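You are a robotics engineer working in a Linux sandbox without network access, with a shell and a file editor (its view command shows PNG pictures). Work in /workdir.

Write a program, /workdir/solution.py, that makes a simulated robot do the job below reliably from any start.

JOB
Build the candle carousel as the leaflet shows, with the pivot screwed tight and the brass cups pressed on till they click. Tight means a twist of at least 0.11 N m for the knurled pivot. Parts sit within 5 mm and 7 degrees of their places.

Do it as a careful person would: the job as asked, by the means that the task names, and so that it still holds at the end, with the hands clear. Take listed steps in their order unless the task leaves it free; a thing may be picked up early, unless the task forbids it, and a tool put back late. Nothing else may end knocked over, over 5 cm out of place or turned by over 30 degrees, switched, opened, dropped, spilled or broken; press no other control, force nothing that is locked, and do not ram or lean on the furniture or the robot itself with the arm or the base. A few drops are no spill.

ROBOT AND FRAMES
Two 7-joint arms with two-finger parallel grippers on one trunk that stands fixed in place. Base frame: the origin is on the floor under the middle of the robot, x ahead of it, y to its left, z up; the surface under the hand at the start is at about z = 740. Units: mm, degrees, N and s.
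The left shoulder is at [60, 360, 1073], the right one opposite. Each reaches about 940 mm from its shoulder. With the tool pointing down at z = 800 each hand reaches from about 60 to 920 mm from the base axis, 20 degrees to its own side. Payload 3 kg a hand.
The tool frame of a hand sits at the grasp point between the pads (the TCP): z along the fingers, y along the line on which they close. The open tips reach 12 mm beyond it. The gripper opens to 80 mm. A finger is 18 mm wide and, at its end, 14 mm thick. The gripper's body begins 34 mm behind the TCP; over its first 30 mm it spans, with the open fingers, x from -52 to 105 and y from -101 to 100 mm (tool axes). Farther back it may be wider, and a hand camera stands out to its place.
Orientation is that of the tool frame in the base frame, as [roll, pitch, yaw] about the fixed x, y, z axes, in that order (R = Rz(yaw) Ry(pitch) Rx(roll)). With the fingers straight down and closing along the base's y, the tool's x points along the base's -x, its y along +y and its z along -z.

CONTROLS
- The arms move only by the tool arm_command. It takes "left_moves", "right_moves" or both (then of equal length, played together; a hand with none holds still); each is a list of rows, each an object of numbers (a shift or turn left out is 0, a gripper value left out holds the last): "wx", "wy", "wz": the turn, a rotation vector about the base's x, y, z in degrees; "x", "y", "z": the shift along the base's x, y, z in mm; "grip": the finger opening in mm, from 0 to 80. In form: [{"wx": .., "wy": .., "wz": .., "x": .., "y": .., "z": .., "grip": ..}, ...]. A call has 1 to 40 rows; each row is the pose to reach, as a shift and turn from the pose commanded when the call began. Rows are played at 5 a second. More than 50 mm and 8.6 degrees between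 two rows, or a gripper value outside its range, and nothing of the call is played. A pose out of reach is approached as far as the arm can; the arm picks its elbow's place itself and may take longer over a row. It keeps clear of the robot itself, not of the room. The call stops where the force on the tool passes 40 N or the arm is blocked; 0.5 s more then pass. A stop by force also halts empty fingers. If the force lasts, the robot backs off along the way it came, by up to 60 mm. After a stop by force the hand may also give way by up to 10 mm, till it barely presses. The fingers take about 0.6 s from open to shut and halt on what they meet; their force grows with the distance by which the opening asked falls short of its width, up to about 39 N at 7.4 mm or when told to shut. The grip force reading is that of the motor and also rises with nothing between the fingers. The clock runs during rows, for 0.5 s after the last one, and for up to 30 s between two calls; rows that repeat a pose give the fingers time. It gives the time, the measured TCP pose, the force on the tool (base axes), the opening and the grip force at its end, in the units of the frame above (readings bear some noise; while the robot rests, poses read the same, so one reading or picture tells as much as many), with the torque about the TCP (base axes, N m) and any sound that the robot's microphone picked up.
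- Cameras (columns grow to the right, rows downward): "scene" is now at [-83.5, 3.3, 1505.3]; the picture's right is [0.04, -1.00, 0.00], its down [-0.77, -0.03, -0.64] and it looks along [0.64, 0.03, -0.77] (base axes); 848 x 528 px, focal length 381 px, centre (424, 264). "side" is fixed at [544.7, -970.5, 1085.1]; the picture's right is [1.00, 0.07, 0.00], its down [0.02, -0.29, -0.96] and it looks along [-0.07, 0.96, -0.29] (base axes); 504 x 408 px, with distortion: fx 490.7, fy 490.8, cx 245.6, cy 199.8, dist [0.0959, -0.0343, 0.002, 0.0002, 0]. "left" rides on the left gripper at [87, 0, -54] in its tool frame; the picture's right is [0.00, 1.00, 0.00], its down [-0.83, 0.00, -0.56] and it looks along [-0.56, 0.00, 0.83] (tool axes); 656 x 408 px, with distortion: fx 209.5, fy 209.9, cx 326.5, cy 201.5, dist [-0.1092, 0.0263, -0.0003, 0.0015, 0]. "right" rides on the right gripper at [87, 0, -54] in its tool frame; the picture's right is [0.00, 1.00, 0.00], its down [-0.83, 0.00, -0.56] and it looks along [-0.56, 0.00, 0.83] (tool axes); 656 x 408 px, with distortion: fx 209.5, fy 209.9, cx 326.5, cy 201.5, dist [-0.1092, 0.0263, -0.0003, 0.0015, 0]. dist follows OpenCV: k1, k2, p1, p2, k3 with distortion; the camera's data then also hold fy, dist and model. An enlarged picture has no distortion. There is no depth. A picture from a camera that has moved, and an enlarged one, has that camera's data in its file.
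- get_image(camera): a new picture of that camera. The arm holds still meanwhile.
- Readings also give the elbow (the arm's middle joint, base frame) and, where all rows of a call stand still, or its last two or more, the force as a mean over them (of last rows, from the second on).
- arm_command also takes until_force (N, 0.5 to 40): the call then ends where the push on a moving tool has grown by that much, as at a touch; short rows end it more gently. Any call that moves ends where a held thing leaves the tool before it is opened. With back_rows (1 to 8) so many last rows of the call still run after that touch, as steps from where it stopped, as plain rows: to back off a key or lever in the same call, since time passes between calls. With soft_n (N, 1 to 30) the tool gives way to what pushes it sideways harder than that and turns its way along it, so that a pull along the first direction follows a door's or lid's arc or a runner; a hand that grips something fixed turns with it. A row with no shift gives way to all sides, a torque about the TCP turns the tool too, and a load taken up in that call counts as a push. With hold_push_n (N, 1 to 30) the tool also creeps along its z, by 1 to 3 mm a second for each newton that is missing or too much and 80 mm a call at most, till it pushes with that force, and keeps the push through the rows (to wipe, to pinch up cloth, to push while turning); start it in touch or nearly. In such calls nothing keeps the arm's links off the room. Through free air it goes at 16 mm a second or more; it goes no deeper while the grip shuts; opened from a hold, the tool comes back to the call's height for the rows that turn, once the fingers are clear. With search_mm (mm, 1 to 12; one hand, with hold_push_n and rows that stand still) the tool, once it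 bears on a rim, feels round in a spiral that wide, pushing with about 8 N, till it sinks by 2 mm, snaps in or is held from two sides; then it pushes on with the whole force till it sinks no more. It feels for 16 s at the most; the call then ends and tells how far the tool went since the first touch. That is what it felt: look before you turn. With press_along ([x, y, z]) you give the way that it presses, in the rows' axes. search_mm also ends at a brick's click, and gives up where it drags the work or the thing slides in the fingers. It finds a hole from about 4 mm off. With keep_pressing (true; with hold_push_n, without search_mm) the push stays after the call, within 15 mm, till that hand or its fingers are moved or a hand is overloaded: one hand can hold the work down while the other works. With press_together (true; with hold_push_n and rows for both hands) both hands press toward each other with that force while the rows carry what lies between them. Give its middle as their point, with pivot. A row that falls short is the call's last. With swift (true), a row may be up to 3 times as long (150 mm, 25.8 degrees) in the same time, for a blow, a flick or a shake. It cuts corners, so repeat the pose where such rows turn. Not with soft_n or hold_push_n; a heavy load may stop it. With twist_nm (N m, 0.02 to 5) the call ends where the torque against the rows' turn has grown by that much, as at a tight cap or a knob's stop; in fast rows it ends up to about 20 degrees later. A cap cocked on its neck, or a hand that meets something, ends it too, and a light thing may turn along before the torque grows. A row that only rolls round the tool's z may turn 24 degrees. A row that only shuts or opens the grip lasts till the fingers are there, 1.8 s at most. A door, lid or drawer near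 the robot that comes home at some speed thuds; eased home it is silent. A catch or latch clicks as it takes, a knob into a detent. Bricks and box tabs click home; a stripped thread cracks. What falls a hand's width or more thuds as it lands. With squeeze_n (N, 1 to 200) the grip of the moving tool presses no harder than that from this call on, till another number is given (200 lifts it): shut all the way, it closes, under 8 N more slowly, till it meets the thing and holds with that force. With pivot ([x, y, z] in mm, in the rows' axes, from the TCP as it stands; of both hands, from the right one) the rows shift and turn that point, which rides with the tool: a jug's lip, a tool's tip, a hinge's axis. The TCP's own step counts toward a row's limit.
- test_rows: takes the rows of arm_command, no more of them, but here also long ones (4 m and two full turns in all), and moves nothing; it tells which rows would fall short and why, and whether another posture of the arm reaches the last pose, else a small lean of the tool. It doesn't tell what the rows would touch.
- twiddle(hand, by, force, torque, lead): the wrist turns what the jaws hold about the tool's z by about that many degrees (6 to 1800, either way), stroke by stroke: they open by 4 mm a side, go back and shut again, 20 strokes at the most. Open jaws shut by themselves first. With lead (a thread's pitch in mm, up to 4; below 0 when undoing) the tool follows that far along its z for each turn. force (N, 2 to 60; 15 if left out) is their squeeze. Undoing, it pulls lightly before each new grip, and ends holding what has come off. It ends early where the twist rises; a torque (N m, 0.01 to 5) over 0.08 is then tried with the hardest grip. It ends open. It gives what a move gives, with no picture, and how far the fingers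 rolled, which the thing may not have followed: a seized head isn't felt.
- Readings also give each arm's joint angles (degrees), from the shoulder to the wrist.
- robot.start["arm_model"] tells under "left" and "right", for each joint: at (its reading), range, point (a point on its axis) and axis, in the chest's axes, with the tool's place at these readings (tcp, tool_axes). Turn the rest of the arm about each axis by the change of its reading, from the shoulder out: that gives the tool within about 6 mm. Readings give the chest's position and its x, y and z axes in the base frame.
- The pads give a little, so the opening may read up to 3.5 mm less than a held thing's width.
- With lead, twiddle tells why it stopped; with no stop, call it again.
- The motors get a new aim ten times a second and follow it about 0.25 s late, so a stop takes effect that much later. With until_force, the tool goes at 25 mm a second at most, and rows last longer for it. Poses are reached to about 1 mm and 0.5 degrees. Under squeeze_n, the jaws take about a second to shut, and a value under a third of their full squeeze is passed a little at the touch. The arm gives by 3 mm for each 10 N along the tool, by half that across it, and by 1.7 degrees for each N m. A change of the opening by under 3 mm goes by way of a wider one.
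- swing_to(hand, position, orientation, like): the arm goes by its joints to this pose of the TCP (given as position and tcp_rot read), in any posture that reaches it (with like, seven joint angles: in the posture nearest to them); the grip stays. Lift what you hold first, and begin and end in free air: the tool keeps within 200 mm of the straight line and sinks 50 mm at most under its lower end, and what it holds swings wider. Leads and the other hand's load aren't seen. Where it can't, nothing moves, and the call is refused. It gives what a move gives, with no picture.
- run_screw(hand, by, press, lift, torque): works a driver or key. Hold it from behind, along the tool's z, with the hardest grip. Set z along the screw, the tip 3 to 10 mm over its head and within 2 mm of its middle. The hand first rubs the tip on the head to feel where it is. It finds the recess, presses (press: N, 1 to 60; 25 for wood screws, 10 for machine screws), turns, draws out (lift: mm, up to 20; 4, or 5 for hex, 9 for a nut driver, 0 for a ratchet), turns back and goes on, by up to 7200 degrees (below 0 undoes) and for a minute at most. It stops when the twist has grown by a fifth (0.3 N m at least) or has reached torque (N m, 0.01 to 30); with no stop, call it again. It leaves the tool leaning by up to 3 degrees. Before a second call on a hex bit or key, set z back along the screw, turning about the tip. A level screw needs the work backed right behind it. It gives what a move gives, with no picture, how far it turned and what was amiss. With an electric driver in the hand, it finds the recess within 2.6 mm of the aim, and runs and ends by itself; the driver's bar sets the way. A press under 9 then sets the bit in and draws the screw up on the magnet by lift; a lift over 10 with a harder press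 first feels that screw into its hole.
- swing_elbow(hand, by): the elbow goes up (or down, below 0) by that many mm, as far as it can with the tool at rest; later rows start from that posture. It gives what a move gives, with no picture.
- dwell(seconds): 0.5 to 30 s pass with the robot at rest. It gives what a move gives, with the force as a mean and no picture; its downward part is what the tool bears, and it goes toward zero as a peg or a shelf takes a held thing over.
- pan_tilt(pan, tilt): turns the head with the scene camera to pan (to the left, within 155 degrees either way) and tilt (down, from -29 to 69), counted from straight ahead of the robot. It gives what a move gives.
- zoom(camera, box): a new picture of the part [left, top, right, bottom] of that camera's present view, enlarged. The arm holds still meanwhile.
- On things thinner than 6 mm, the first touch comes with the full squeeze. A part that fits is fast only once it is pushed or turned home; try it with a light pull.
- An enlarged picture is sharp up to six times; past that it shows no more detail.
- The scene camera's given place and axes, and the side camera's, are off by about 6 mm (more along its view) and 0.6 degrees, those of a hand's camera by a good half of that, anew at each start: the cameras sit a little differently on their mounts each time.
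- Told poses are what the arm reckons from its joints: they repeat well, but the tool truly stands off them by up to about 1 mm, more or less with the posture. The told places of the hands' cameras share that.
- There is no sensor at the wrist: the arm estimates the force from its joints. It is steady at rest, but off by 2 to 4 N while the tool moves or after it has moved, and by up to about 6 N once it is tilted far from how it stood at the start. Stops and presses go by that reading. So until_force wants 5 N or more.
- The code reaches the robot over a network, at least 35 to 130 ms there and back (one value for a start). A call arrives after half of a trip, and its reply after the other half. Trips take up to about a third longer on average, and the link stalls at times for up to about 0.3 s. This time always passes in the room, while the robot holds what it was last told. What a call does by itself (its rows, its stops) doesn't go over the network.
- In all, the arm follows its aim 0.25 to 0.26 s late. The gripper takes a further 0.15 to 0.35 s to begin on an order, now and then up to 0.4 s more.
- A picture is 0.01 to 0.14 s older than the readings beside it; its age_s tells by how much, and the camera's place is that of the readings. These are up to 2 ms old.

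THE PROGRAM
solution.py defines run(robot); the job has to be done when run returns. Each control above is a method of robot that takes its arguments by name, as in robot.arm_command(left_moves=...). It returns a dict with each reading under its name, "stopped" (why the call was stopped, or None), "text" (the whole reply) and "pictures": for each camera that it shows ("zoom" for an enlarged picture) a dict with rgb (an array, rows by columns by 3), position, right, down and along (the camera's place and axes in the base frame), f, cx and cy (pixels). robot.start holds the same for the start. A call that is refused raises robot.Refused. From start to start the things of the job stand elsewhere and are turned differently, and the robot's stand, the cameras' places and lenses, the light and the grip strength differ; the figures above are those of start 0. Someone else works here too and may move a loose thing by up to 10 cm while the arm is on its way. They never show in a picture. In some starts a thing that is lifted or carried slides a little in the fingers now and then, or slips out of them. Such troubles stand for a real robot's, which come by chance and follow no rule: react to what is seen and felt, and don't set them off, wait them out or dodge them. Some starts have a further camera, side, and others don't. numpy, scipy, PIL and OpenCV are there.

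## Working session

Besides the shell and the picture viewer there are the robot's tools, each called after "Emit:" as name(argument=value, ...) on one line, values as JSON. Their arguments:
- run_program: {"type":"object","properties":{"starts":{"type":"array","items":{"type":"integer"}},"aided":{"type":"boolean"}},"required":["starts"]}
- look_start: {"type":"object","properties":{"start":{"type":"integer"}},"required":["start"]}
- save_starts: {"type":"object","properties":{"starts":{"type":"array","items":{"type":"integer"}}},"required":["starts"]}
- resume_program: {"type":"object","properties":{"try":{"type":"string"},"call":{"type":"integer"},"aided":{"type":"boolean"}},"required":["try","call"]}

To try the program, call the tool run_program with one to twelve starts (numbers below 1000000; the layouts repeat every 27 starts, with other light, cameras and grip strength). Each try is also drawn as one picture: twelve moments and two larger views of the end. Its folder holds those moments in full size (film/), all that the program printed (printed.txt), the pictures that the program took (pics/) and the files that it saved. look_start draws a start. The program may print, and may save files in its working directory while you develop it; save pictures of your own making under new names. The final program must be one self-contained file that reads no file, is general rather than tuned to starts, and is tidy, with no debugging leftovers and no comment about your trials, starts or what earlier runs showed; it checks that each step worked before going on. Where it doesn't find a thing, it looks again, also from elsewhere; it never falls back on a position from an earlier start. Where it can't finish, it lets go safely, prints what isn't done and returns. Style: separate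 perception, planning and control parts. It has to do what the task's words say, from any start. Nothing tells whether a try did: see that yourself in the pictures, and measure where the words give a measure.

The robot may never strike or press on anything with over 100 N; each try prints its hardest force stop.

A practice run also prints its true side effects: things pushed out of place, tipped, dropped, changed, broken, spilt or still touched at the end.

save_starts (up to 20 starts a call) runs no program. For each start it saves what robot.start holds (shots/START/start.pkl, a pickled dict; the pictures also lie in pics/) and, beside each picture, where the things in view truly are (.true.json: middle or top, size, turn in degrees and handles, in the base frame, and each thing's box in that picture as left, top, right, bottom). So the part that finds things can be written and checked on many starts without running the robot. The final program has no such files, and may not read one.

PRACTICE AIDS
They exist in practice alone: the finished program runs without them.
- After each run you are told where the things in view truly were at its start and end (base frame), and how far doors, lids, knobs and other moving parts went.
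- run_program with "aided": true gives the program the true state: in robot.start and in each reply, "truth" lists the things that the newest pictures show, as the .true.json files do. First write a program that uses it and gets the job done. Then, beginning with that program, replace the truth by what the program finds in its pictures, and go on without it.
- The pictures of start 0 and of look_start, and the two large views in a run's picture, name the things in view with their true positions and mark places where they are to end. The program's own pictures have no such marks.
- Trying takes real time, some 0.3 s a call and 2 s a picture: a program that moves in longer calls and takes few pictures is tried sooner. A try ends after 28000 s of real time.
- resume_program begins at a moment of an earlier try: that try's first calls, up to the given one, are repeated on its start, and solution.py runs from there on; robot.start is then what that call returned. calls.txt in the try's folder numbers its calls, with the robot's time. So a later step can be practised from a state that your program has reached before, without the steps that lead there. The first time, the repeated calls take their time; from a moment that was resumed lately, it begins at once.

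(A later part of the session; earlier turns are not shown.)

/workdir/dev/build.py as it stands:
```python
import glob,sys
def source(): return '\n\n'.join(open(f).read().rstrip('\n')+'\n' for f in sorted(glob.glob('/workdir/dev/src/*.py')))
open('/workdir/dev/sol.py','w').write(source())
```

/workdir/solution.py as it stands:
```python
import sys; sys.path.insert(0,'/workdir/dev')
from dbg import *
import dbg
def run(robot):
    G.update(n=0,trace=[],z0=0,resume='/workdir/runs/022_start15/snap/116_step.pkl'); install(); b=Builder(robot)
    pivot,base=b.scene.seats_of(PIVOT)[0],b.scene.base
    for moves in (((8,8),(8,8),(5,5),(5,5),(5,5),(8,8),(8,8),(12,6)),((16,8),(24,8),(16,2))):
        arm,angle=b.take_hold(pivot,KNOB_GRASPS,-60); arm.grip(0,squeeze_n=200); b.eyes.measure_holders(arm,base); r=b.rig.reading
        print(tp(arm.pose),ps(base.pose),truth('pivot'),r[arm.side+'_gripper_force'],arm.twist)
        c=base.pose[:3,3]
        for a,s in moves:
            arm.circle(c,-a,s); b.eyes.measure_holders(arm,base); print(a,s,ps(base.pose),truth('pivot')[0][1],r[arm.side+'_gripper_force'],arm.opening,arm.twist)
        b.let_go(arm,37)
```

```bash
cd /workdir/dev; cat src/h_eyes.py; cat pl.py sv.py go.sh tl.sh dbg.py
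```

```text
# ======================================================================================
# Perception at work: which pictures to take, and what to learn from them
# ======================================================================================

class Eyes:
    """Keeps the scene up to date. It moves the head, but never an arm."""
    CELL = 250

    def __init__(self, rig):
        self.rig = rig
        self.scene = Scene(self.find_base())

    def find_base(self, others=()):
        """The base's pose from the scene camera, which looks to other sides if need be."""
        rig = self.rig
        for direction in (None, (0, 48), (25, 45), (-25, 45), (0, 62)):
            if direction:
                rig.turn_head(*direction)
            view = rig.look("scene", np.array(list(itertools.product((300, 1000), (-560, 560), [TABLE_LEVEL]))))
            base = Body(BASE, spot_base(view))
            rig.balances["scene"] = rig.balances["scene"] * colour_balance(view, base.pose[:3, 3])
            views = [rig.look("scene", base.centre + 1.2 * (base.points - base.centre))]
            for reach in (14, 5):
                fit([base], views, reach, [doubt(12, (0.7, 0.7, 0.01))], others)
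            if agreement(base, views, others)[0] > 0.5:
                match_turn(base, 90, views, others, 0)
                return base.pose
            rig.balances["scene"] = np.ones(3)
        raise Mishap("the base isn't to be seen")

    def calibrate_hand(self, arm):
        """Finds where a hand's camera truly sits, from its own fingers and the level base below them."""
        rig, side, base = self.rig, arm.side, self.scene.base
        wide = rig.look(side, base.centre + 1.4 * (base.points - base.centre))
        gains = colour_balance(wide, base.pose[:3, 3])
        rig.balances[side], wide.rgb = rig.balances[side] * gains, wide.rgb * gains
        close = [rig.look(side, moved(arm.pose, list(itertools.product((-20, 20), ys, (-36, 20)))))
                 for ys in ((-75, 75), (-75, -30), (30, 75))]
        told = wide.standpoint.pose
        hand = Body(Shape("fingers", hand_shape(arm.opening).solids[:1 - len(HAND_BODY)]),
                    told @ inverse(rig.mounts[side] @ rig.corrections[side]))
        standpoint, fixed = Standpoint(told, (5, 0.4)), doubt(0.01, 0.001)
        for view in (wide, *close):
            view.standpoint, view.screens = standpoint, []
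        tries = []
        for offset in [(0, 0, 0), *itertools.product((-3.5, 3.5), (-3.5, 3.5), (-6, 6))]:
            standpoint.pose = told @ shift(offset)
            fit([hand], close[:1], 5, [fixed])
            tries.append((agreement(hand, close[:1])[0], standpoint.pose))
        standpoint.pose, standpoint.slack = max(tries, key=lambda entry: entry[0])[1], (0.01, 0.001)
        base.pose = levelled(base.pose, TABLE_LEVEL + TRAY_HEIGHT + BASE_HEIGHT)
        for reach in (20, 6):
            fit([base], [wide], reach, [doubt((15, 15, 3), 0.01)], [hand])
        match_turn(base, 90, [wide], [hand])
        standpoint.slack = 3, 0.5
        fit([hand, base], [wide, *close], 1.5, [fixed, doubt((5, 5, 2), (0.01, 0.01, 2))])
        rig.corrections[side] = rig.corrections[side] @ inverse(told) @ standpoint.pose
        if min(agreement(hand, close)[0], agreement(base, [wide], [hand])[0]) < 0.5:
            raise Mishap(f"the {side} camera doesn't show the fingers and the base clearly")

    def calibrate_head(self):
        """Lays the scene out round the base as the hands saw it, and makes the scene camera agree."""
        rig = self.rig
        self.scene.lay_out(self.scene.base.pose)
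        base, tray = (Body(body.shape, body.pose) for body in (self.scene.base, self.scene.tray))
        views = [rig.look("scene", base.centre + 1.3 * (base.points - base.centre)), rig.look("scene", tray.points)]
        told = views[0].standpoint.pose
        views[0].standpoint = views[1].standpoint = standpoint = Standpoint(told, (8, 0.6))
        fit([base], views[:1], 25, [doubt(0.01, 0.001)])
        fit([base, tray], views, 5, [doubt(0.01, 0.001), doubt(0.5, 0.02)])
        rig.corrections["scene"] = rig.corrections["scene"] @ inverse(told) @ standpoint.pose

    def find_leaflet(self):
        scene = self.scene
        view = self.rig.look("scene", moved(scene.origin, list(itertools.product((100, 420), (-540, 540), (-27, 220)))))
        scene.leaflet.pose = spot_leaflet(view, scene.origin)
        fit([scene.leaflet], [view], 8, [doubt((8, 8, 0.1), (0.05, 0.05, 3))])

    def cells(self):
        """Points on the tray's level that stand for the whole working area, the nearest to the base first."""
        places = itertools.product((-115, 135), np.arange(-2, 3) * self.CELL, [-BASE_HEIGHT])
        return moved(self.scene.origin, sorted(places, key=norm))

    def survey(self):
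        """Takes stock with the scene camera: a close look at each known part and at each blob on the table.

        Returns the places of the blobs that are left unexplained.
        """
        scene = self.scene
        for part in list(scene.loose):
            self.inspect("scene", part.centre, 20)
        view = self.rig.look("scene", moved(scene.origin, list(itertools.product((-260, 300), (-650, 650), (-27, 60)))))
        finder = Finder(scene, view, scene.origin[:3, 3] - BASE_HEIGHT * Z, 700)
        for colour, blob in finder.blobs():
            self.inspect("scene", finder.place_of(blob), 60, 150 if colour == TURNTABLE.colour else 70)
        wanted = {kind.colour for kind in KINDS if scene.missing(kind) > 0}
        return [finder.place_of(blob) for colour, blob in finder.blobs() if colour in wanted]

    def inspect(self, camera, centre, radius, height=70):
        """Brings the loose parts within a radius of a point up to date."""
        centre = np.r_[centre[:2], self.scene.origin[2, 3] - BASE_HEIGHT]
        known = [part.points for part in self.scene.loose if norm((part.centre - centre)[:2]) < radius]
        view = self.rig.look(camera, np.vstack([centre + ring(radius + 50, 0), centre + ring(radius, height), *known]))
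        Finder(self.scene, view, centre, radius).run()

    def study(self, camera, part):
        """Measures a loose part closely. It can't lie below the ground; one that is about upright stands flat."""
        views, others = [self.rig.look(camera, part.points)], self.scene.things()
        fit([part], views, 2, [doubt(3, 8)], others)
        if part.shape in (HUB, TURNTABLE):
            match_turn(part, part.shape.repeat, views, others)
            fit([part], views, 1, [doubt(2, 3)], others)
        ray = unit(part.centre - views[0].eye)
        part.pose = shift(ray / max(-ray[2], 0.6) * np.clip(self.scene.height(part), -3, 0)) @ part.pose
        if part.shape is not VANE and angle_between(part.pose[:3, 2], Z) < 5:
            flat = Body(part.shape, levelled(part.pose, part.pose[2, 3]))
            floating = self.scene.height(flat)
            flat.pose = shift(-floating * (abs(floating) < 2.5) * Z) @ flat.pose
            others.remove(part)
            fit([flat], views, 2, [doubt((3, 3, 0.5), (0.1, 0.1, 2))], others)
            if agreement(flat, views, others, 0.3)[0] > agreement(part, views, others, 0.3)[0] - 0.08:
                part.pose = flat.pose

    def measure_holders(self, arm, seat):
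        """Measures the base and what turns on it, up to and with `seat`, from this arm's camera."""
        chain = [seat]
        while chain[0].holder:
            chain.insert(0, chain[0].holder)
        things = self.scene.things() + ([Body(arm.load.shape, arm.pose @ arm.load.pose)] if arm.load else [])
        for link in chain:
            others = [thing for thing in things if thing not in (link, *link.fixtures())]
            if not link.holder:
                self.measure_base([self.rig.look(arm.side, link.assembly().points)], others)
            elif link.shape.repeat != ROUND:
                disc_only = moved(link.pose, link.shape.solids[0].points * (1.25, 1.25, 1.5))
                self.measure_seated(link, [self.rig.look(arm.side, disc_only)], others)

    def measure_base(self, views, others):
        """Measures the base where it was, else close by, else where the scene camera finds it."""
        base, before = self.scene.base.assembly(), self.scene.base.pose
        for reach in (3, 12, None):
            pose = before if reach else self.find_base([other for other in others if not isinstance(other, Seat)])
            base.pose = levelled(shift(pose[:3, 3] - before[:3, 3]) @ before, before[2, 3])
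            fit([base], views, reach or 8, [doubt((8, 8, 1.5), (0.15, 0.15, 2))], others)
            if agreement(base, views, others)[0] > 0.55:
                if agreement(Body(base.shape.off_axis(), base.pose), views, others)[0] < 0.5:
                    match_turn(base, 90, views, others, 8)
                    fit([base], views, 2, [doubt(1, (0.15, 0.15, 2))], others)
                self.scene.base.pose = base.pose
                return
        raise Mishap("the base isn't where it was")

    @staticmethod
    def measure_seated(seat, views, others):
        """Measures the turntable or the hub, which have a little play and may have turned."""
        seat.offset = seat.place @ turn(heading((inverse(seat.place) @ seat.offset)[:3, 0]) * Z)
        body = seat.assembly()
        fit([body], views, 2, [doubt((0.4, 0.4, 0.25), (0.3, 0.3, 0.01))], others)
        match_turn(body, 360 if seat.fixtures() else seat.shape.repeat, views, others, 8)
        fit([body], views, 1.5, [doubt((0.3, 0.3, 0.15), (0.2, 0.2, 2))], others)
        seat.pose = body.pose

    def measure_load(self, arm):
        """Measures how the part lies in the hand. The pads keep it in their middle, but it may have slid or turned."""
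        load, tool = arm.load, arm.pose
        kind, expected = load.shape, tool @ load.pose
        views = [self.rig.look(arm.side, moved(expected, kind.centre + 1.15 * (kind.points - kind.centre)))]
        pads = tool @ shift(PAD_MIDDLE * Z)
        roll = 2 if kind is CUP else 0.2   # a cup's rim touches each pad in one point only

        def tried(change, reach):
            body = Body(kind, tool @ change @ load.pose)
            lever = pads[:3, 3] - body.pose[:3, 3]
            fit([body], views, reach, [doubt((reach, 0.005, reach), (roll, 2 * reach, roll), tool[:3, :3], lever)])
            pose = nearest_likeness(body, expected) if kind.repeat == ROUND else body.pose
            distance, angle = gap(pads, pose @ inverse(expected) @ pads)
            return agreement(body, views, (), 0.35)[0] - distance / 60 - angle / 250, pose
        tries = [tried(np.eye(4), reach) for reach in (1, 3)]
        if max(score for score, _ in tries) < 0.8:
            changes = [turn(pitch * Y, PAD_MIDDLE * Z) @ shift(z * Z) for pitch in (-30, -14, 0, 14, 30) for z in (0, 5)]
            changes += [shift(x * X) for x in (-6, 6)]
            changes += [load.pose @ turn(roll * X, VANE_AXIS) @ inverse(load.pose)
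                        for roll in (-90, -45, 45, 90) if kind is VANE]
            tries += [tried(change, 5) for change in changes]
        score, pose = max(tries, key=lambda entry: entry[0])
        if score > 0.45:
            load.pose = inverse(tool) @ pose

    def confirm(self, camera, seat):
        """Whether a part is seen to sit on a seat."""
        part, others = Body(seat.shape, seat.pose), [other for other in self.scene.things() if other is not seat]
        views = [self.rig.look(camera, part.points)]
        fit([part], views, 3, [doubt(1, 3)], others)
        return agreement(part, views, others)[0] > 0.45 and seat.matches(part)


def levelled(pose, z):
    return shift((*pose[:2, 3], z)) @ turn(heading(pose[:3, 0]) * Z)
from off import *
from multiprocessing import Pool
def one(st):
    b=unsnap(f'snap/{st}_scene.pkl'); sc,pl=b.scene,b.planner; [setattr(p,'pose',shift((-5,0,0))@p.pose) for p in sc.loose if p.centre[0]>950]; o=[]; t0=time.time()
    for kind in (PIVOT,CUP,TEALIGHT,TURNTABLE,CACTUS,HUB,VANE):
        for _ in range(12):
            free=[s for s in sc.seats_of(kind) if not s.filled]; parts=sc.loose_of(kind)
            if not free or not parts: break
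            spin=''
            if kind is CACTUS:
                tt=sc.seats_of(TURNTABLE)[0]; a=pl.best_spin(parts,free)[1]; tt.offset=tt.offset@turn(a*Z); spin=f'@{a}' if a else ''
            r=pl.next_move(parts,free)
            if not r: o.append(f'\n   NONE {kind.name} '+' '.join(f'{p.centre.round()}{rpy(p.pose).round()}' for p in parts)+'\n'); break
            seat=isinstance(r.put.body,Seat); sc.loose.remove(r.pick.body)
            if r.cost>3.5 or not seat or len(o) and 'aside' in o[-1]: o.append(f"o{r.pick.opening-r.grasp.width-11:.0f}:"*int(r.pick.opening>r.grasp.width+12)+f"{kind.name[:2]}{r.arm.side[0].upper()}{r.cost:.0f}{spin}"+('' if seat else f'(aside {r.pick.body.centre.round()}{rpy(r.pick.body.pose).round()})'))
            if seat: r.put.body.filled=True
            else:
                q=Body(kind,r.put.body.pose); o[-1]+=f'>{q.centre.round()}{rpy(q.pose).round()}'
                if kind is VANE: q.pose=shift(q.centre)@turn(rpy(q.pose)[2]*Z)@turn(9*Y)@turn(-31*X)@shift(-kind.centre)
                q.pose=shift(-sc.height(q)*Z)@q.pose; sc.loose.append(q)
        for s in sc.seats_of(kind): s.filled=True
    return st,round(time.time()-t0),*o
if __name__=='__main__':
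    for o in Pool(2).imap(one,[int(a) for a in sys.argv[1:]] or sorted(int(f[5:].split('_')[0]) for f in glob.glob('snap/*_scene.pkl'))): print(*o)
from off import *
from multiprocessing import Pool
def one(st):
    b=from_mosaic(st); t=time.time(); b.eyes.survey(); sc=b.scene; o=[f'{st}: {time.time()-t:.0f}s',{k.name:sc.missing(k) for k in KINDS if sc.missing(k)}]; ims=[]
    def show(c,label):
        v=b.rig.look('scene',c+ring(70,0)); im=crop(v,overlay(v,sc.loose,sc.things()),c,60,240); cv2.putText(im,f'{st} {label}',(2,14),0,.5,(255,0,0)); ims.append(im)
    for p in sc.loose:
        tl=angle_between(p.pose[:3,2],Z); n=near(p)
        if p.shape is CUP:
            if tl>6: o.append(f'cup{tl:.0f}'); show(p.centre,f'cup {tl:.0f}')
        elif not n or norm(n[0]-p.centre)>7 or abs(tl-n[2])>8 and not(p.shape in(HUB,TEALIGHT) and abs(180-tl-n[2])<8):
            o.append(f"{p.shape.name}{p.centre.round()} t{tl:.0f}"+(f" d{norm(n[0]-p.centre):.0f} t{n[2]:.0f}" if n else '')); show(p.centre,f'{p.shape.name} {tl:.0f}')
    for k in KINDS:
        for c,_,_ in truth(k.name):
            if all(norm(p.centre-c)>20 for p in sc.loose_of(k)): show(np.array(c),'MISS')
    v=b.rig.look('scene',moved(sc.origin,list(itertools.product((-260,300),(-600,600),(-27,60))))); Image.fromarray(overlay(v,sc.things())).save(f'/workdir/v/s{st}.png')
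    G.update(b=b,n=st); os.chdir('/workdir/dev'); snap('scene')
    return o,ims
if __name__=='__main__':
    sts=[int(a) for a in sys.argv[1:]] or sorted(mosaics()); I=[]
    for o,ims in Pool(2).imap(one,sts): print(*o); I+=ims
    if I: grid(I[:40],'/workdir/v/a.png',min(8,len(I)))
cat > /workdir/solution.py <<F
import sys; sys.path.insert(0,'/workdir/dev')
import dbg
def run(robot): dbg.go(robot,$1)
F
# tl.sh run from to [pattern]
bash lg.sh $1 "${4:-inspect scene}" | awk -v a=$2 -v b=$3 '{ if ($1+0>=a && $1+0<=b) print }' | sed -E 's/ Tz .*//' | cut -c1-150
"""development wrapper: logs to log.txt, saves views"""
import os; os.environ['OPENBLAS_NUM_THREADS']='1'
import sys,time,pickle,traceback,shutil
import sol
from sol import *
cv2.setNumThreads(1)
np.set_printoptions(precision=1,suppress=True,linewidth=200)
from PIL import Image
G={}
def log(*a):
    with open('log.txt','a') as f: print(f"{G['rig'].reading['time']:.0f}s #{G['n']} c{time.process_time():.0f}",*a,file=f)
def rpy(T): return Rotation.from_matrix(T[:3,:3]).as_euler('xyz',degrees=True)
def ps(T): return f"{T[:3,3]} t{angle_between(T[:3,2],Z):.1f} y{heading(T[:3,0]):.1f}"
def tp(T): l,y=lean_and_yaw(T); return f"{T[:3,3].round()} lean{norm(l):.0f} yaw{y:.0f}"
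def overlay(view,bodies,others=()):
    im=np.clip(view.rgb,0,255).astype(np.uint8)
    for b in bodies:
        if not view.contains(view.pixels(b.points)).any(): continue
        e=expected_edges(b,view,view.hiding(b,[*bodies,*others]))
        if len(e.points)<2: continue
        lim=max(1,.5*view.scale(b.centre)); measure_edges(e,view,2.5*lim)
        for p,o,w in zip(e.pixels,e.offsets,e.weights):
            q=np.round(p).astype(int); cv2.rectangle(im,tuple(map(int,q)),tuple(map(int,q+[1,0])),(0,255,0) if abs(o)<lim and w>.18 else (0,0,255),-1)
    return im
def wrapm(cls,name,after=None,before=None):
    f=getattr(cls,name); static=isinstance(cls.__dict__[name],staticmethod)
    def g(*a,**k):
        m=before(*a,**k) if before else None
        r=f(*a,**k)
        if after: after(r,m,*a,**k)
        return r
    setattr(cls,name,staticmethod(g) if static else g)
def truth(name): return [(t['centre'],t['yaw'],t['tilt']) for t in G['rig'].reading.get('truth',[]) if t['name'].endswith({'cactus':'figure'}.get(name,name))]
def near(b):
    t=truth(b.shape.name); return min(t,key=lambda t:norm(t[0]-b.centre)) if t else ''
def snap(tag):
    b=G['b']; rig=b.rig; robot,rig.robot=rig.robot,None; L=rig.lenses; rig.lenses={k:{**v,'rgb':np.zeros(v['rgb'].shape[:2]+(0,))} for k,v in L.items()}
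    class P(pickle.Pickler):
        def persistent_id(s,o): return o.name.upper() if isinstance(o,Shape) and getattr(sol,o.name.upper(),None) is o else None 
    os.makedirs('snap',exist_ok=True)
    with open(f"snap/{G['n']}_{tag}.pkl",'wb') as f: P(f).dump(b)
    rig.robot=robot; rig.lenses=L
def unsnap(f):
    class U(pickle.Unpickler):
        def persistent_load(s,p): return getattr(sol,p)
    b=U(open(f,'rb')).load()
    for a in b.arms: a.kinematics.sense=np.sign(a.kinematics.axes[0,2]); a.__dict__.setdefault('stalled',False); k=a.kinematics; k.left=np.cross(Z,k.tool[:3,3]-k.shoulder)
    b.planner and (b.planner.__dict__.setdefault('onward',{}),b.planner.__dict__.setdefault('daring',0))
    return b
def install():
    def call(r,m,rig,name,**a):
        if name=='test_rows': return
        G['n']+=1
        if name in('zoom','get_image'): return
        ex=[l for l in r['text'].split('\n') if l.startswith(('heard','stopped')) or 'reach' in l]
        h='left' if 'left_moves' in a else 'right'; arm=rig.arms[h]
        if ex: log('  !!',h,ex,arm.pose[:3,3],arm.joints,arm.opening)
        G['trace'].append(f"{arm.pose[2,3]-G['z0']:.1f}/{r[h+'_ft_force'][2]:.0f}"+('*' if ex else ''))
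    wrapm(Rig,'call',call)
    def look(r,m,rig,name,p): r.n=G['n']; G['view']=r
    wrapm(Rig,'look',look)
    def mv(r,m,pl,parts,seats,**k): log('plan',parts[0].shape.name,len(parts),r and f"{r.arm.side} cost {r.cost:.1f} pick {tp(r.pick.pose)} {r.pick.cost:.1f} put {tp(r.put.pose)} {r.put.cost:.1f} {'' if isinstance(r.put.body,Seat) else 'ASIDE'}")
    wrapm(Planner,'next_move',mv)
    wrapm(Eyes,'study',lambda r,m,e,c,p:log(' study',p.shape.name,p.centre,rpy(p.pose),f"{agreement(p,[G['view']],e.scene.things())[0]:.2f} moved",np.array(gap(m,p.pose)),near(p)),lambda e,c,p:(snap('study'),p.pose)[1])
    def insp(r,m,e,c,*a):
        new=[f'+{p.shape.name}{p.centre.round()}t{angle_between(p.pose[:3,2],Z):.0f}' for p in e.scene.loose if p not in m]+[f'-{p.shape.name}{p.centre.round()}' for p in m if p not in e.scene.loose]
        if new: log(' inspect',c,*new)
    wrapm(Eyes,'inspect',insp,lambda e,*a:(setattr(e,'args',a),snap('inspect'),list(e.scene.loose))[2])
    wrapm(Eyes,'survey',lambda r,m,e:log('survey missing',{k.name:e.scene.missing(k) for k in KINDS if e.scene.missing(k)}))
    def ml(r,m,e,arm):
        d=arm.load.pose@inverse(m); log(' load',arm.load.shape.name,f"w{arm.opening} {agreement(Body(arm.load.shape,arm.pose@arm.load.pose),[G['view']],(),.35)[0]:.2f} d",arm.load.pose[:3,3]-m[:3,3],turn_of(d))
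    wrapm(Eyes,'measure_load',ml,lambda e,arm:(snap('load'),arm.load.pose)[1])
    def mh(r,m,e,arm,seat):
        s=seat if getattr(seat.shape,'repeat',0) in(60,120) else e.scene.base
        o=e.scene.things()+([Body(arm.load.shape,arm.pose@arm.load.pose)] if arm.load else [])
        log(' holder',s.shape.name,ps(s.pose),'%.2f/%.0f'%agreement(s.assembly(),[G['view']],[x for x in o if x is not s and x not in s.fixtures()]),s.offset[:3,3] if s.holder else '','Tz',G['rig'].reading[arm.side+'_torque'][2],arm.opening)
    wrapm(Eyes,'measure_holders',mh,lambda e,arm,seat:(setattr(e,'args',(arm,seat)),snap('holders')))
    wrapm(Eyes,'confirm',lambda r,m,e,c,seat,*a:log(' confirm',seat.shape.name,r,seat.centre,near(seat)),lambda e,*a:(setattr(e,'args',a),snap('confirm')))
    wrapm(Eyes,'calibrate_hand',lambda r,m,e,arm:log('cal',arm.side,e.rig.corrections[arm.side][:3,3],turn_of(e.rig.corrections[arm.side]),ps(e.scene.base.pose),100*e.rig.balances[arm.side]))
    wrapm(Eyes,'find_leaflet',lambda r,m,e:log('leaflet',ps(inverse(e.scene.origin)@e.scene.leaflet.pose),'%.2f'%agreement(e.scene.leaflet,[G['view']])[0],'head',e.rig.corrections['scene'][:3,3],turn_of(e.rig.corrections['scene'])),lambda e:snap('leaflet'))
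    wrapm(Builder,'lower',lambda r,m,*a:log(' lower',*G['trace'],r),lambda arm,goal,*a:G.update(trace=[],z0=goal[2,3]))
    wrapm(Builder,'travel',lambda r,m,b,arm,goal,*a,**k:max(gap(arm.pose,goal))>2 and k.get('rest',1) and log(' travel off',np.array(gap(arm.pose,goal)),arm.joints))
    for n in('move_part','run_pivot_down','tighten_pivot'): wrapm(Builder,n,None,lambda *a:snap('step'))
    def pr(*a):
        log('>>',*a)
        if 'in place' not in a[0]: print(f"{G['rig'].reading['time']:.0f}",str(a[0])[:150])
    sol.print=pr
    init=Builder.__init__
    def binit(b,robot):
        if G.get('resume'):
            o=unsnap(G['resume']); b.__dict__.update(o.__dict__); b.rig.robot=robot; b.prepare=lambda:None
            b.rig.reading.update({k:v for k,v in robot.start.items() if k in b.rig.reading}); G['n']=int(os.path.basename(G['resume']).split('_')[0])
            del b.prepare; Builder.prepare=lambda b:None
            if G.get('down'): Builder.run_pivot_down=lambda b:None
            if b.tight: Builder.run_pivot_down=Builder.tighten_pivot=lambda b:None
        else: init(b,robot)
        G.update(b=b,rig=b.rig)
    Builder.__init__=binit
def mosaic(b,k):
    """one sharp picture of the whole table from the scene camera, for offline tests"""
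    rig=b.rig; L=rig.lenses['scene']; v=View(L,Standpoint(told_pose(L))); snap('mosaic')
    px=v.pixels(moved(b.scene.origin,list(itertools.product((-270,300),(-600,600),(-27,80))))); lo=np.clip(px.min(0),0,v.size); hi=np.clip(px.max(0),0,v.size)
    big=cv2.resize(L['rgb'],None,fx=6,fy=6,interpolation=cv2.INTER_CUBIC); K=lambda p,s=1:np.array([[p['f']*s,0,p['cx']*s-.5],[0,p['f']*s,p['cy']*s-.5],[0,0,1]])
    for x in np.arange(lo[0],hi[0]-10,150):
        for y in np.arange(lo[1],hi[1]-5,92):
            x,y=min(x,v.size[0]-154),min(y,v.size[1]-96)
            p=rig.robot.zoom(camera='scene',box=[x,y,x+154,y+96])['pictures']['zoom']
            H=K(L,6)@told_pose(L)[:3,:3].T@told_pose(p)[:3,:3]@np.linalg.inv(K(p))
            cv2.warpPerspective(p['rgb'],H,big.shape[1::-1],big,cv2.INTER_CUBIC,cv2.BORDER_TRANSPARENT)
    cv2.imwrite('mosaic.png',big); pickle.dump(rig.robot.start.get('truth'),open('truth.pkl','wb'))
def go(robot,only_prepare=False,resume=None,until=None,down=True):
    G.update(down=down,n=0,trace=[],z0=0,resume=resume); install(); t=time.time()
    if only_prepare: Builder.build=Builder.prepare; Builder.undone=lambda b:[]; Builder.search=mosaic
    if until:
        fill=Builder.fill
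        def f(b,kind):
            if kind.name==until: raise Mishap('until')
            fill(b,kind)
        Builder.fill=f
    try: sol.run(robot)
    except Exception: print(traceback.format_exc()[-200:]); log(traceback.format_exc()[-600:])
    snap('end'); print(f'real {time.time()-t:.0f} cpu {time.process_time():.0f}')
```

```bash
cd /workdir/dev; sed -i 's/pl.best_spin(parts,free)/pl.best_spin(parts)/; s/pl.next_move(parts,free)/pl.next_move(parts,kind)/' pl.py
cat > flake.py <<'F'
import ast,builtins,sys,re,collections
src=open('sol.py').read(); t=ast.parse(src)
import symtable
top=symtable.symtable(src,'sol','exec'); G={s.get_name() for s in top.get_symbols() if s.is_assigned() or s.is_imported() or s.is_namespace()}|set(dir(builtins))
def walk(tb):
    for s in tb.get_symbols():
        if s.is_global() and s.is_referenced() and s.get_name() not in G: print('undefined',s.get_name(),'in',tb.get_name())
    for c in tb.get_children(): walk(c)
walk(top)
w=collections.Counter(re.findall(r'\w+',src))
for n in ast.walk(t):
    if isinstance(n,(ast.FunctionDef,ast.ClassDef)) and w[n.name]<2 and n.name!='run': print('unused',n.name)
for s in top.get_symbols():
    if s.is_assigned() and w[s.get_name()]<2: print('unused',s.get_name())
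print('long lines',[i+1 for i,l in enumerate(src.split('\n')) if len(l)>120])
F
python build.py; python flake.py; time python sv.py; time python pl.py
```

```text
unused __post_init__
long lines [396, 610, 629, 855, 902, 920, 943, 1107, 1108, 1223, 1258, 1287, 1289, 1311, 1408, 1414, 1427, 1596, 1781, 1838, 2117, 2173]
1: 28s {} cup29 cup29 cup39
2: 24s {}
3: 23s {}
4: 29s {}
5: 38s {} cup33
7: 44s {} vane[415. 407. 750.] t44 d9 t43
11: 46s {} cup41
15: 49s {} cup31
17: 46s {} vane[505. 251. 751.] t46 d9 t48
18: 42s {} cup37
19: 52s {} vane[459. 377. 763.] t28 d9 t28
20: 38s {'pivot': 1} cup43 cup41
21: 51s {}
22: 42s {} cup38 cup28
23: 33s {}
25: 34s {} cup31
26: 25s {} cup40
27: 27s {} cup39 cup10
Still running in the background as job /tmp/bash_jobs.1000/69133dd6172a (pid 6176).
real	5m49.015s
user	10m57.964s
sys	0m1.560s
```

```bash
tail -n +21 /tmp/bash_jobs.1000/69133dd6172a/stdout | cut -c1-400; cat /tmp/bash_jobs.1000/69133dd6172a/stderr | tail
```

```text
1 19 vaL4
2 13 caR4@-120
3 21 cuR4 caL4 vaL4 vaL4 vaL5
4 22 vaL4 vaL6 o11:vaL13
5 46 caR8(aside [ 743. -251.  758.][94. 12. 56.])>[ 482. -170.  759.][ 94.   0. 135.] caL4 vaL4 vaL4 vaL11(aside [441. 436. 755.][-86.  -4.  86.])>[483. 190. 770.][-70.   9. -45.] vaL2
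7 39 vaL5 vaL4 vaL6
11 33 piL9 vaR4
15 57 cuR4 caR13(aside [ 949. -468.  766.][-0. -1.  2.])>[633.  40. 762.][ 78.   0. -45.] caL3@120 vaR4 vaL5 vaL7(aside [663. 345. 746.][-31.   9.   4.])>[633.  40. 760.][-10.   9. -45.] vaR3 vaL7(aside [825. 243. 772.][-0.  3. 90.])>[633.  40. 760.][-10.   9. 180.] vaR3 
   NONE vane [929. 319. 751.][ -4.   6. 173.]

17 18 teR5(aside [ 550. -362.  748.][  0.   0. 137.])>[583. -89. 757.][0. 0. 0.] teL2 vaL4 vaL4
18 16
19 28 caR9(aside [ 815. -292.  750.][94. -5. 95.])>[ 482. -109.  760.][ 94.   0. -90.] caL4
20 13 vaL4
21 21 cuR5 o11:vaL8
22 36 cuR4 caR12(aside [ 903. -317.  751.][94. -9. 90.])>[ 584. -109.  760.][94.  0. 45.] caR4@-120 vaL15(aside [893. 402. 748.][ -32.    8. -107.])>[583. 131. 771.][-70.   9. -45.] vaL3
23 26 vaL4 vaL13(aside [372. 370. 754.][-85.  -9.  76.])>[432. 140. 770.][-70.   9. 135.] vaL3
25 26 cuR6(aside [ 774. -406.  750.][  4.   1. -21.])>[585. -20. 759.][0. 0. 0.] cuL2 o17:vaL10
26 32 caR9(aside [ 796. -268.  750.][94. -4. 92.])>[ 483. -192.  760.][ 94.   0. 135.] caL4 vaL4 vaL4
27 21 cuL4 vaL4

real	5m49.015s
user	10m57.964s
sys	0m1.560s

real	4m8.323s
user	8m1.136s
sys	0m0.322s
```

```bash
cd /workdir/dev; bash go.sh ""; df -h /workdir | tail -1
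```

```text
/dev/vda        252G  3.6G   78G   5% /
```

Emit:
run_program(starts=[6,8,9,10], aided=true)

```text
start 6: the program ran to its end; ended at 1182 s after 887 calls; force stops 1, the hardest at 40 N; side effects: none; picture: runs/027_start6/film.png
truly, at the start (base frame, mm): carousel turntable middle [683.0, 290.0, 823.0], turned -90.0 degrees; wooden cactus figure middle [743.0, -289.0, 775.0], turned -60.0 degrees; wooden cactus figure middle [657.0, -254.0, 775.0], turned -124.0 degrees; wooden cactus figure middle [635.0, -202.0, 775.0], turned 164.0 degrees; round pink tealight middle [645.0, -130.0, 757.0], turned -25.0 degrees; round pink tealight middle [574.0, -135.0, 757.0], turned 46.0 degrees; round pink tealight middle [453.0, -41.0, 757.0], turned 13.0 degrees; round pink tealight middle [488.0, -122.0, 757.0], turned 80.0 degrees; vane hub middle [568.0, 290.0, 757.0], turned -90.0 degrees; pink vane middle [445.0, 270.0, 752.0], turned -132.0 degrees; pink vane middle [520.0, 442.0, 771.0], turned 90.0 degrees; pink vane middle [572.0, 442.0, 771.0], turned 90.0 degrees; pink vane middle [820.0, 361.0, 746.0], turned 141.0 degrees; pink vane middle [676.0, 442.0, 771.0], turned 90.0 degrees; pink vane middle [793.0, 480.0, 746.0], turned 79.0 degrees; knurled pivot middle [412.0, 21.0, 779.0], turned -87.0 degrees
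truly, at the end (base frame, mm): carousel turntable middle [749.0, 55.0, 779.0], turned 114.0 degrees; wooden cactus figure middle [708.0, 82.0, 776.0], turned 103.0 degrees; wooden cactus figure middle [772.0, -37.0, 749.0], turned 19.0 degrees; wooden cactus figure middle [774.0, 88.0, 749.0], turned -178.0 degrees; round pink tealight middle [693.0, 147.0, 786.0], turned 5.0 degrees; round pink tealight middle [689.0, 30.0, 786.0], turned 42.0 degrees; round pink tealight middle [575.0, 153.0, 786.0], turned 47.0 degrees; round pink tealight middle [571.0, 35.0, 786.0], turned 65.0 degrees; vane hub middle [431.0, -136.0, 757.0], turned -135.0 degrees; pink vane middle [445.0, 270.0, 752.0], turned -132.0 degrees; pink vane middle [520.0, 442.0, 771.0], turned 90.0 degrees; pink vane middle [572.0, 442.0, 771.0], turned 90.0 degrees; pink vane middle [480.0, -89.0, 755.0], turned 90.0 degrees; pink vane middle [676.0, 442.0, 771.0], turned 90.0 degrees; pink vane middle [495.0, -153.0, 764.0], turned -15.0 degrees; knurled pivot middle [632.0, 91.0, 806.0], turned -59.0 degrees
222 the pivot is tight
410 trying again: the right arm stopped: stopped in row 9 (right hand): the held thing left the tool; the commanded pose is now the measured one
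412 trying again: the tealight slipped out of the fingers
834 trying again: the vane doesn't sit right
891 trying again: the vane doesn't sit right
937 trying again: the vane doesn't sit right
983 trying again: the vane doesn't sit right
1002 trying again: the vane or its seat has moved
1008 trying again: the left arm stopped: stopped in row 8 (left hand): the force on the tool passed its limit at 40 N (the readings are from after the stop
1144 trying again: the vane doesn't go onto its seat
1163 giving up: the left arm stopped: stopped in row 3 (left hand): the force on the tool changed by as much as was asked; the commanded pose now lies on t
1182 not done: 5 x vane
real 1775 cpu 210

start 8: the program ran to its end; ended at 1168 s after 860 calls; force stops 0; side effects: none; picture: runs/027_start8/film.png
truly, at the start (base frame, mm): carousel turntable middle [733.0, 240.0, 823.0], turned -90.0 degrees; wooden cactus figure middle [557.0, -356.0, 775.0], turned -142.0 degrees; wooden cactus figure middle [692.0, -280.0, 775.0], turned 3.0 degrees; wooden cactus figure middle [820.0, -261.0, 766.0], turned -150.0 degrees; round pink tealight middle [527.0, -166.0, 757.0], turned -64.0 degrees; round pink tealight middle [607.0, -195.0, 757.0], turned -89.0 degrees; round pink tealight middle [704.0, -447.0, 748.0], turned 162.0 degrees; round pink tealight middle [812.0, -333.0, 756.0], turned 120.0 degrees; vane hub middle [477.0, 209.0, 755.0], turned -84.0 degrees; pink vane middle [675.0, 495.0, 748.0], turned -16.0 degrees; pink vane middle [514.0, 489.0, 749.0], turned -25.0 degrees; pink vane middle [613.0, 393.0, 762.0], turned -176.0 degrees; pink vane middle [864.0, 365.0, 746.0], turned 163.0 degrees; pink vane middle [726.0, 392.0, 771.0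], turned 90.0 degrees; pink vane middle [840.0, 466.0, 751.0], turned 1.0 degrees; knurled pivot middle [645.0, 234.0, 788.0], turned 131.0 degrees
truly, at the end (base frame, mm): carousel turntable middle [683.0, 42.0, 857.0], turned 30.0 degrees; wooden cactus figure middle [666.0, 12.0, 809.0], turned 174.0 degrees; wooden cactus figure middle [666.0, 72.0, 809.0], turned -146.0 degrees; wooden cactus figure middle [718.0, 42.0, 809.0], turned 33.0 degrees; round pink tealight middle [746.0, 96.0, 786.0], turned -34.0 degrees; round pink tealight middle [738.0, -21.0, 786.0], turned -89.0 degrees; round pink tealight middle [621.0, -13.0, 786.0], turned -153.0 degrees; round pink tealight middle [628.0, 104.0, 786.0], turned 153.0 degrees; vane hub middle [684.0, 42.0, 919.0], turned -88.0 degrees; pink vane middle [742.0, 11.0, 926.0], turned -28.0 degrees; pink vane middle [628.0, 7.0, 926.0], turned -148.0 degrees; pink vane middle [682.0, 108.0, 926.0], turned 92.0 degrees; pink vane middle [626.0, 73.0, 926.0], turned 152.0 degrees; pink vane middle [740.0, 77.0, 926.0], turned 32.0 degrees; pink vane middle [687.0, -24.0, 926.0], turned -88.0 degrees; knurled pivot middle [683.0, 42.0, 806.0], turned 112.0 degrees
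250 the pivot is tight
1024 trying again: the vane doesn't go onto its seat
1168 the carousel is built
real 1634 cpu 226

start 9: the program ran to its end; ended at 1009 s after 751 calls; force stops 0; side effects: none; picture: runs/027_start9/film.png
truly, at the start (base frame, mm): carousel turntable middle [733.0, 140.0, 823.0], turned -90.0 degrees; wooden cactus figure middle [802.0, -400.0, 775.0], turned 139.0 degrees; wooden cactus figure middle [610.0, -530.0, 766.0], turned 94.0 degrees; wooden cactus figure middle [769.0, -455.0, 775.0], turned 96.0 degrees; round pink tealight middle [495.0, -134.0, 757.0], turned -122.0 degrees; round pink tealight middle [707.0, -246.0, 757.0], turned -109.0 degrees; round pink tealight middle [600.0, -365.0, 757.0], turned 117.0 degrees; round pink tealight middle [685.0, -313.0, 757.0], turned -141.0 degrees; vane hub middle [542.0, 192.0, 757.0], turned -173.0 degrees; pink vane middle [469.0, 305.0, 749.0], turned 68.0 degrees; pink vane middle [570.0, 292.0, 771.0], turned 90.0 degrees; pink vane middle [622.0, 292.0, 771.0], turned 90.0 degrees; pink vane middle [849.0, 229.0, 751.0], turned -6.0 degrees; pink vane middle [726.0, 292.0, 771.0], turned 90.0 degrees; pink vane middle [784.0, 350.0, 752.0], turned 83.0 degrees; knurled pivot middle [655.0, 213.0, 788.0], turned -6.0 degrees
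truly, at the end (base frame, mm): carousel turntable middle [684.0, -60.0, 857.0], turned 30.0 degrees; wooden cactus figure middle [667.0, -29.0, 809.0], turned 65.0 degrees; wooden cactus figure middle [667.0, -89.0, 809.0], turned 63.0 degrees; wooden cactus figure middle [719.0, -59.0, 809.0], turned -84.0 degrees; round pink tealight middle [628.0, 1.0, 786.0], turned -122.0 degrees; round pink tealight middle [745.0, -3.0, 786.0], turned -95.0 degrees; round pink tealight middle [623.0, -116.0, 786.0], turned 147.0 degrees; round pink tealight middle [741.0, -120.0, 786.0], turned -126.0 degrees; vane hub middle [684.0, -59.0, 919.0], turned 150.0 degrees; pink vane middle [685.0, -125.0, 926.0], turned -90.0 degrees; pink vane middle [627.0, -93.0, 926.0], turned -150.0 degrees; pink vane middle [627.0, -27.0, 926.0], turned 150.0 degrees; pink vane middle [741.0, -92.0, 926.0], turned -30.0 degrees; pink vane middle [684.0, 6.0, 926.0], turned 90.0 degrees; pink vane middle [741.0, -26.0, 926.0], turned 30.0 degrees; knurled pivot middle [684.0, -60.0, 806.0], turned -23.0 degrees
204 the pivot is tight
790 trying again: the vane doesn't sit right
1009 the carousel is built
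real 1488 cpu 170

start 10: the program ran to its end; ended at 1538 s after 924 calls; force stops 0; side effects: none; picture: runs/027_start10/film.png
truly, at the start (base frame, mm): carousel turntable middle [633.0, 140.0, 823.0], turned -90.0 degrees; wooden cactus figure middle [486.0, -427.0, 775.0], turned -47.0 degrees; wooden cactus figure middle [615.0, -242.0, 775.0], turned 80.0 degrees; wooden cactus figure middle [605.0, -511.0, 766.0], turned -42.0 degrees; round pink tealight middle [613.0, -407.0, 757.0], turned 65.0 degrees; round pink tealight middle [381.0, -407.0, 754.0], turned -30.0 degrees; round pink tealight middle [516.0, -322.0, 757.0], turned -148.0 degrees; round pink tealight middle [696.0, -391.0, 757.0], turned -85.0 degrees; vane hub middle [518.0, 140.0, 757.0], turned -90.0 degrees; pink vane middle [377.0, -8.0, 751.0], turned -75.0 degrees; pink vane middle [387.0, 258.0, 755.0], turned -89.0 degrees; pink vane middle [522.0, 292.0, 771.0], turned 90.0 degrees; pink vane middle [574.0, 292.0, 771.0], turned 90.0 degrees; pink vane middle [659.0, 365.0, 751.0], turned 41.0 degrees; pink vane middle [756.0, 280.0, 746.0], turned 98.0 degrees; knurled pivot middle [447.0, 173.0, 788.0], turned 173.0 degrees
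truly, at the end (base frame, mm): carousel turntable middle [575.0, -78.0, 857.0], turned 165.0 degrees; wooden cactus figure middle [609.0, -69.0, 809.0], turned 38.0 degrees; wooden cactus figure middle [551.0, -53.0, 809.0], turned -90.0 degrees; wooden cactus figure middle [566.0, -112.0, 809.0], turned -60.0 degrees; round pink tealight middle [515.0, -134.0, 786.0], turned 107.0 degrees; round pink tealight middle [520.0, -17.0, 786.0], turned 13.0 degrees; round pink tealight middle [636.0, -22.0, 786.0], turned -121.0 degrees; round pink tealight middle [632.0, -138.0, 786.0], turned -57.0 degrees; vane hub middle [575.0, -79.0, 919.0], turned 2.0 degrees; pink vane middle [610.0, -134.0, 926.0], turned -58.0 degrees; pink vane middle [386.0, 258.0, 755.0], turned -92.0 degrees; pink vane middle [606.0, -20.0, 926.0], turned 62.0 degrees; pink vane middle [545.0, -137.0, 926.0], turned -118.0 degrees; pink vane middle [641.0, -76.0, 926.0], turned 2.0 degrees; pink vane middle [509.0, -81.0, 926.0], turned -178.0 degrees; knurled pivot middle [576.0, -78.0, 806.0], turned 155.0 degrees
227 the pivot is tight
502 trying again: the left arm stopped: stopped in row 8 (left hand): the held thing left the tool; the commanded pose is now the measured one
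504 trying again: the turntable slipped out of the fingers
755 trying again: no hub can be grasped
876 trying again: the vane doesn't sit right
898 trying again: the right arm stopped: stopped in row 8 (right hand): the held thing left the tool; the commanded pose is now the measured one
900 trying again: the vane slipped out of the fingers
933 trying again: the base isn't where it was
938 trying again: the vane or its seat has moved
1054 trying again: the vane or its seat has moved
1071 trying again: the vane or its seat has moved
1116 trying again: the left arm stopped: stopped in row 5 (left hand): the force on the tool changed by as much as was asked; the commanded pose now lies o
1126 trying again: the left arm stopped: stopped in row 4 (left hand): the force on the tool changed by as much as was asked; the commanded pose now lies o
1239 trying again: no vane can be grasped
1321 trying again: the left arm stopped: stopped in row 4 (left hand): the force on the tool changed by as much as was asked; the commanded pose now lies o
1343 trying again: no vane can be grasped
1473 trying again: no vane can be grasped
1494 trying again: the left arm stopped: stopped in row 4 (left hand): the force on the tool changed by as much as was asked; the commanded pose now lies o
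1527 giving up: the left arm stopped: stopped in row 5 (left hand): the force on the tool changed by as much as was asked; the commanded pose now lies on t
1538 not done: 2 x vane
real 2092 cpu 357
```

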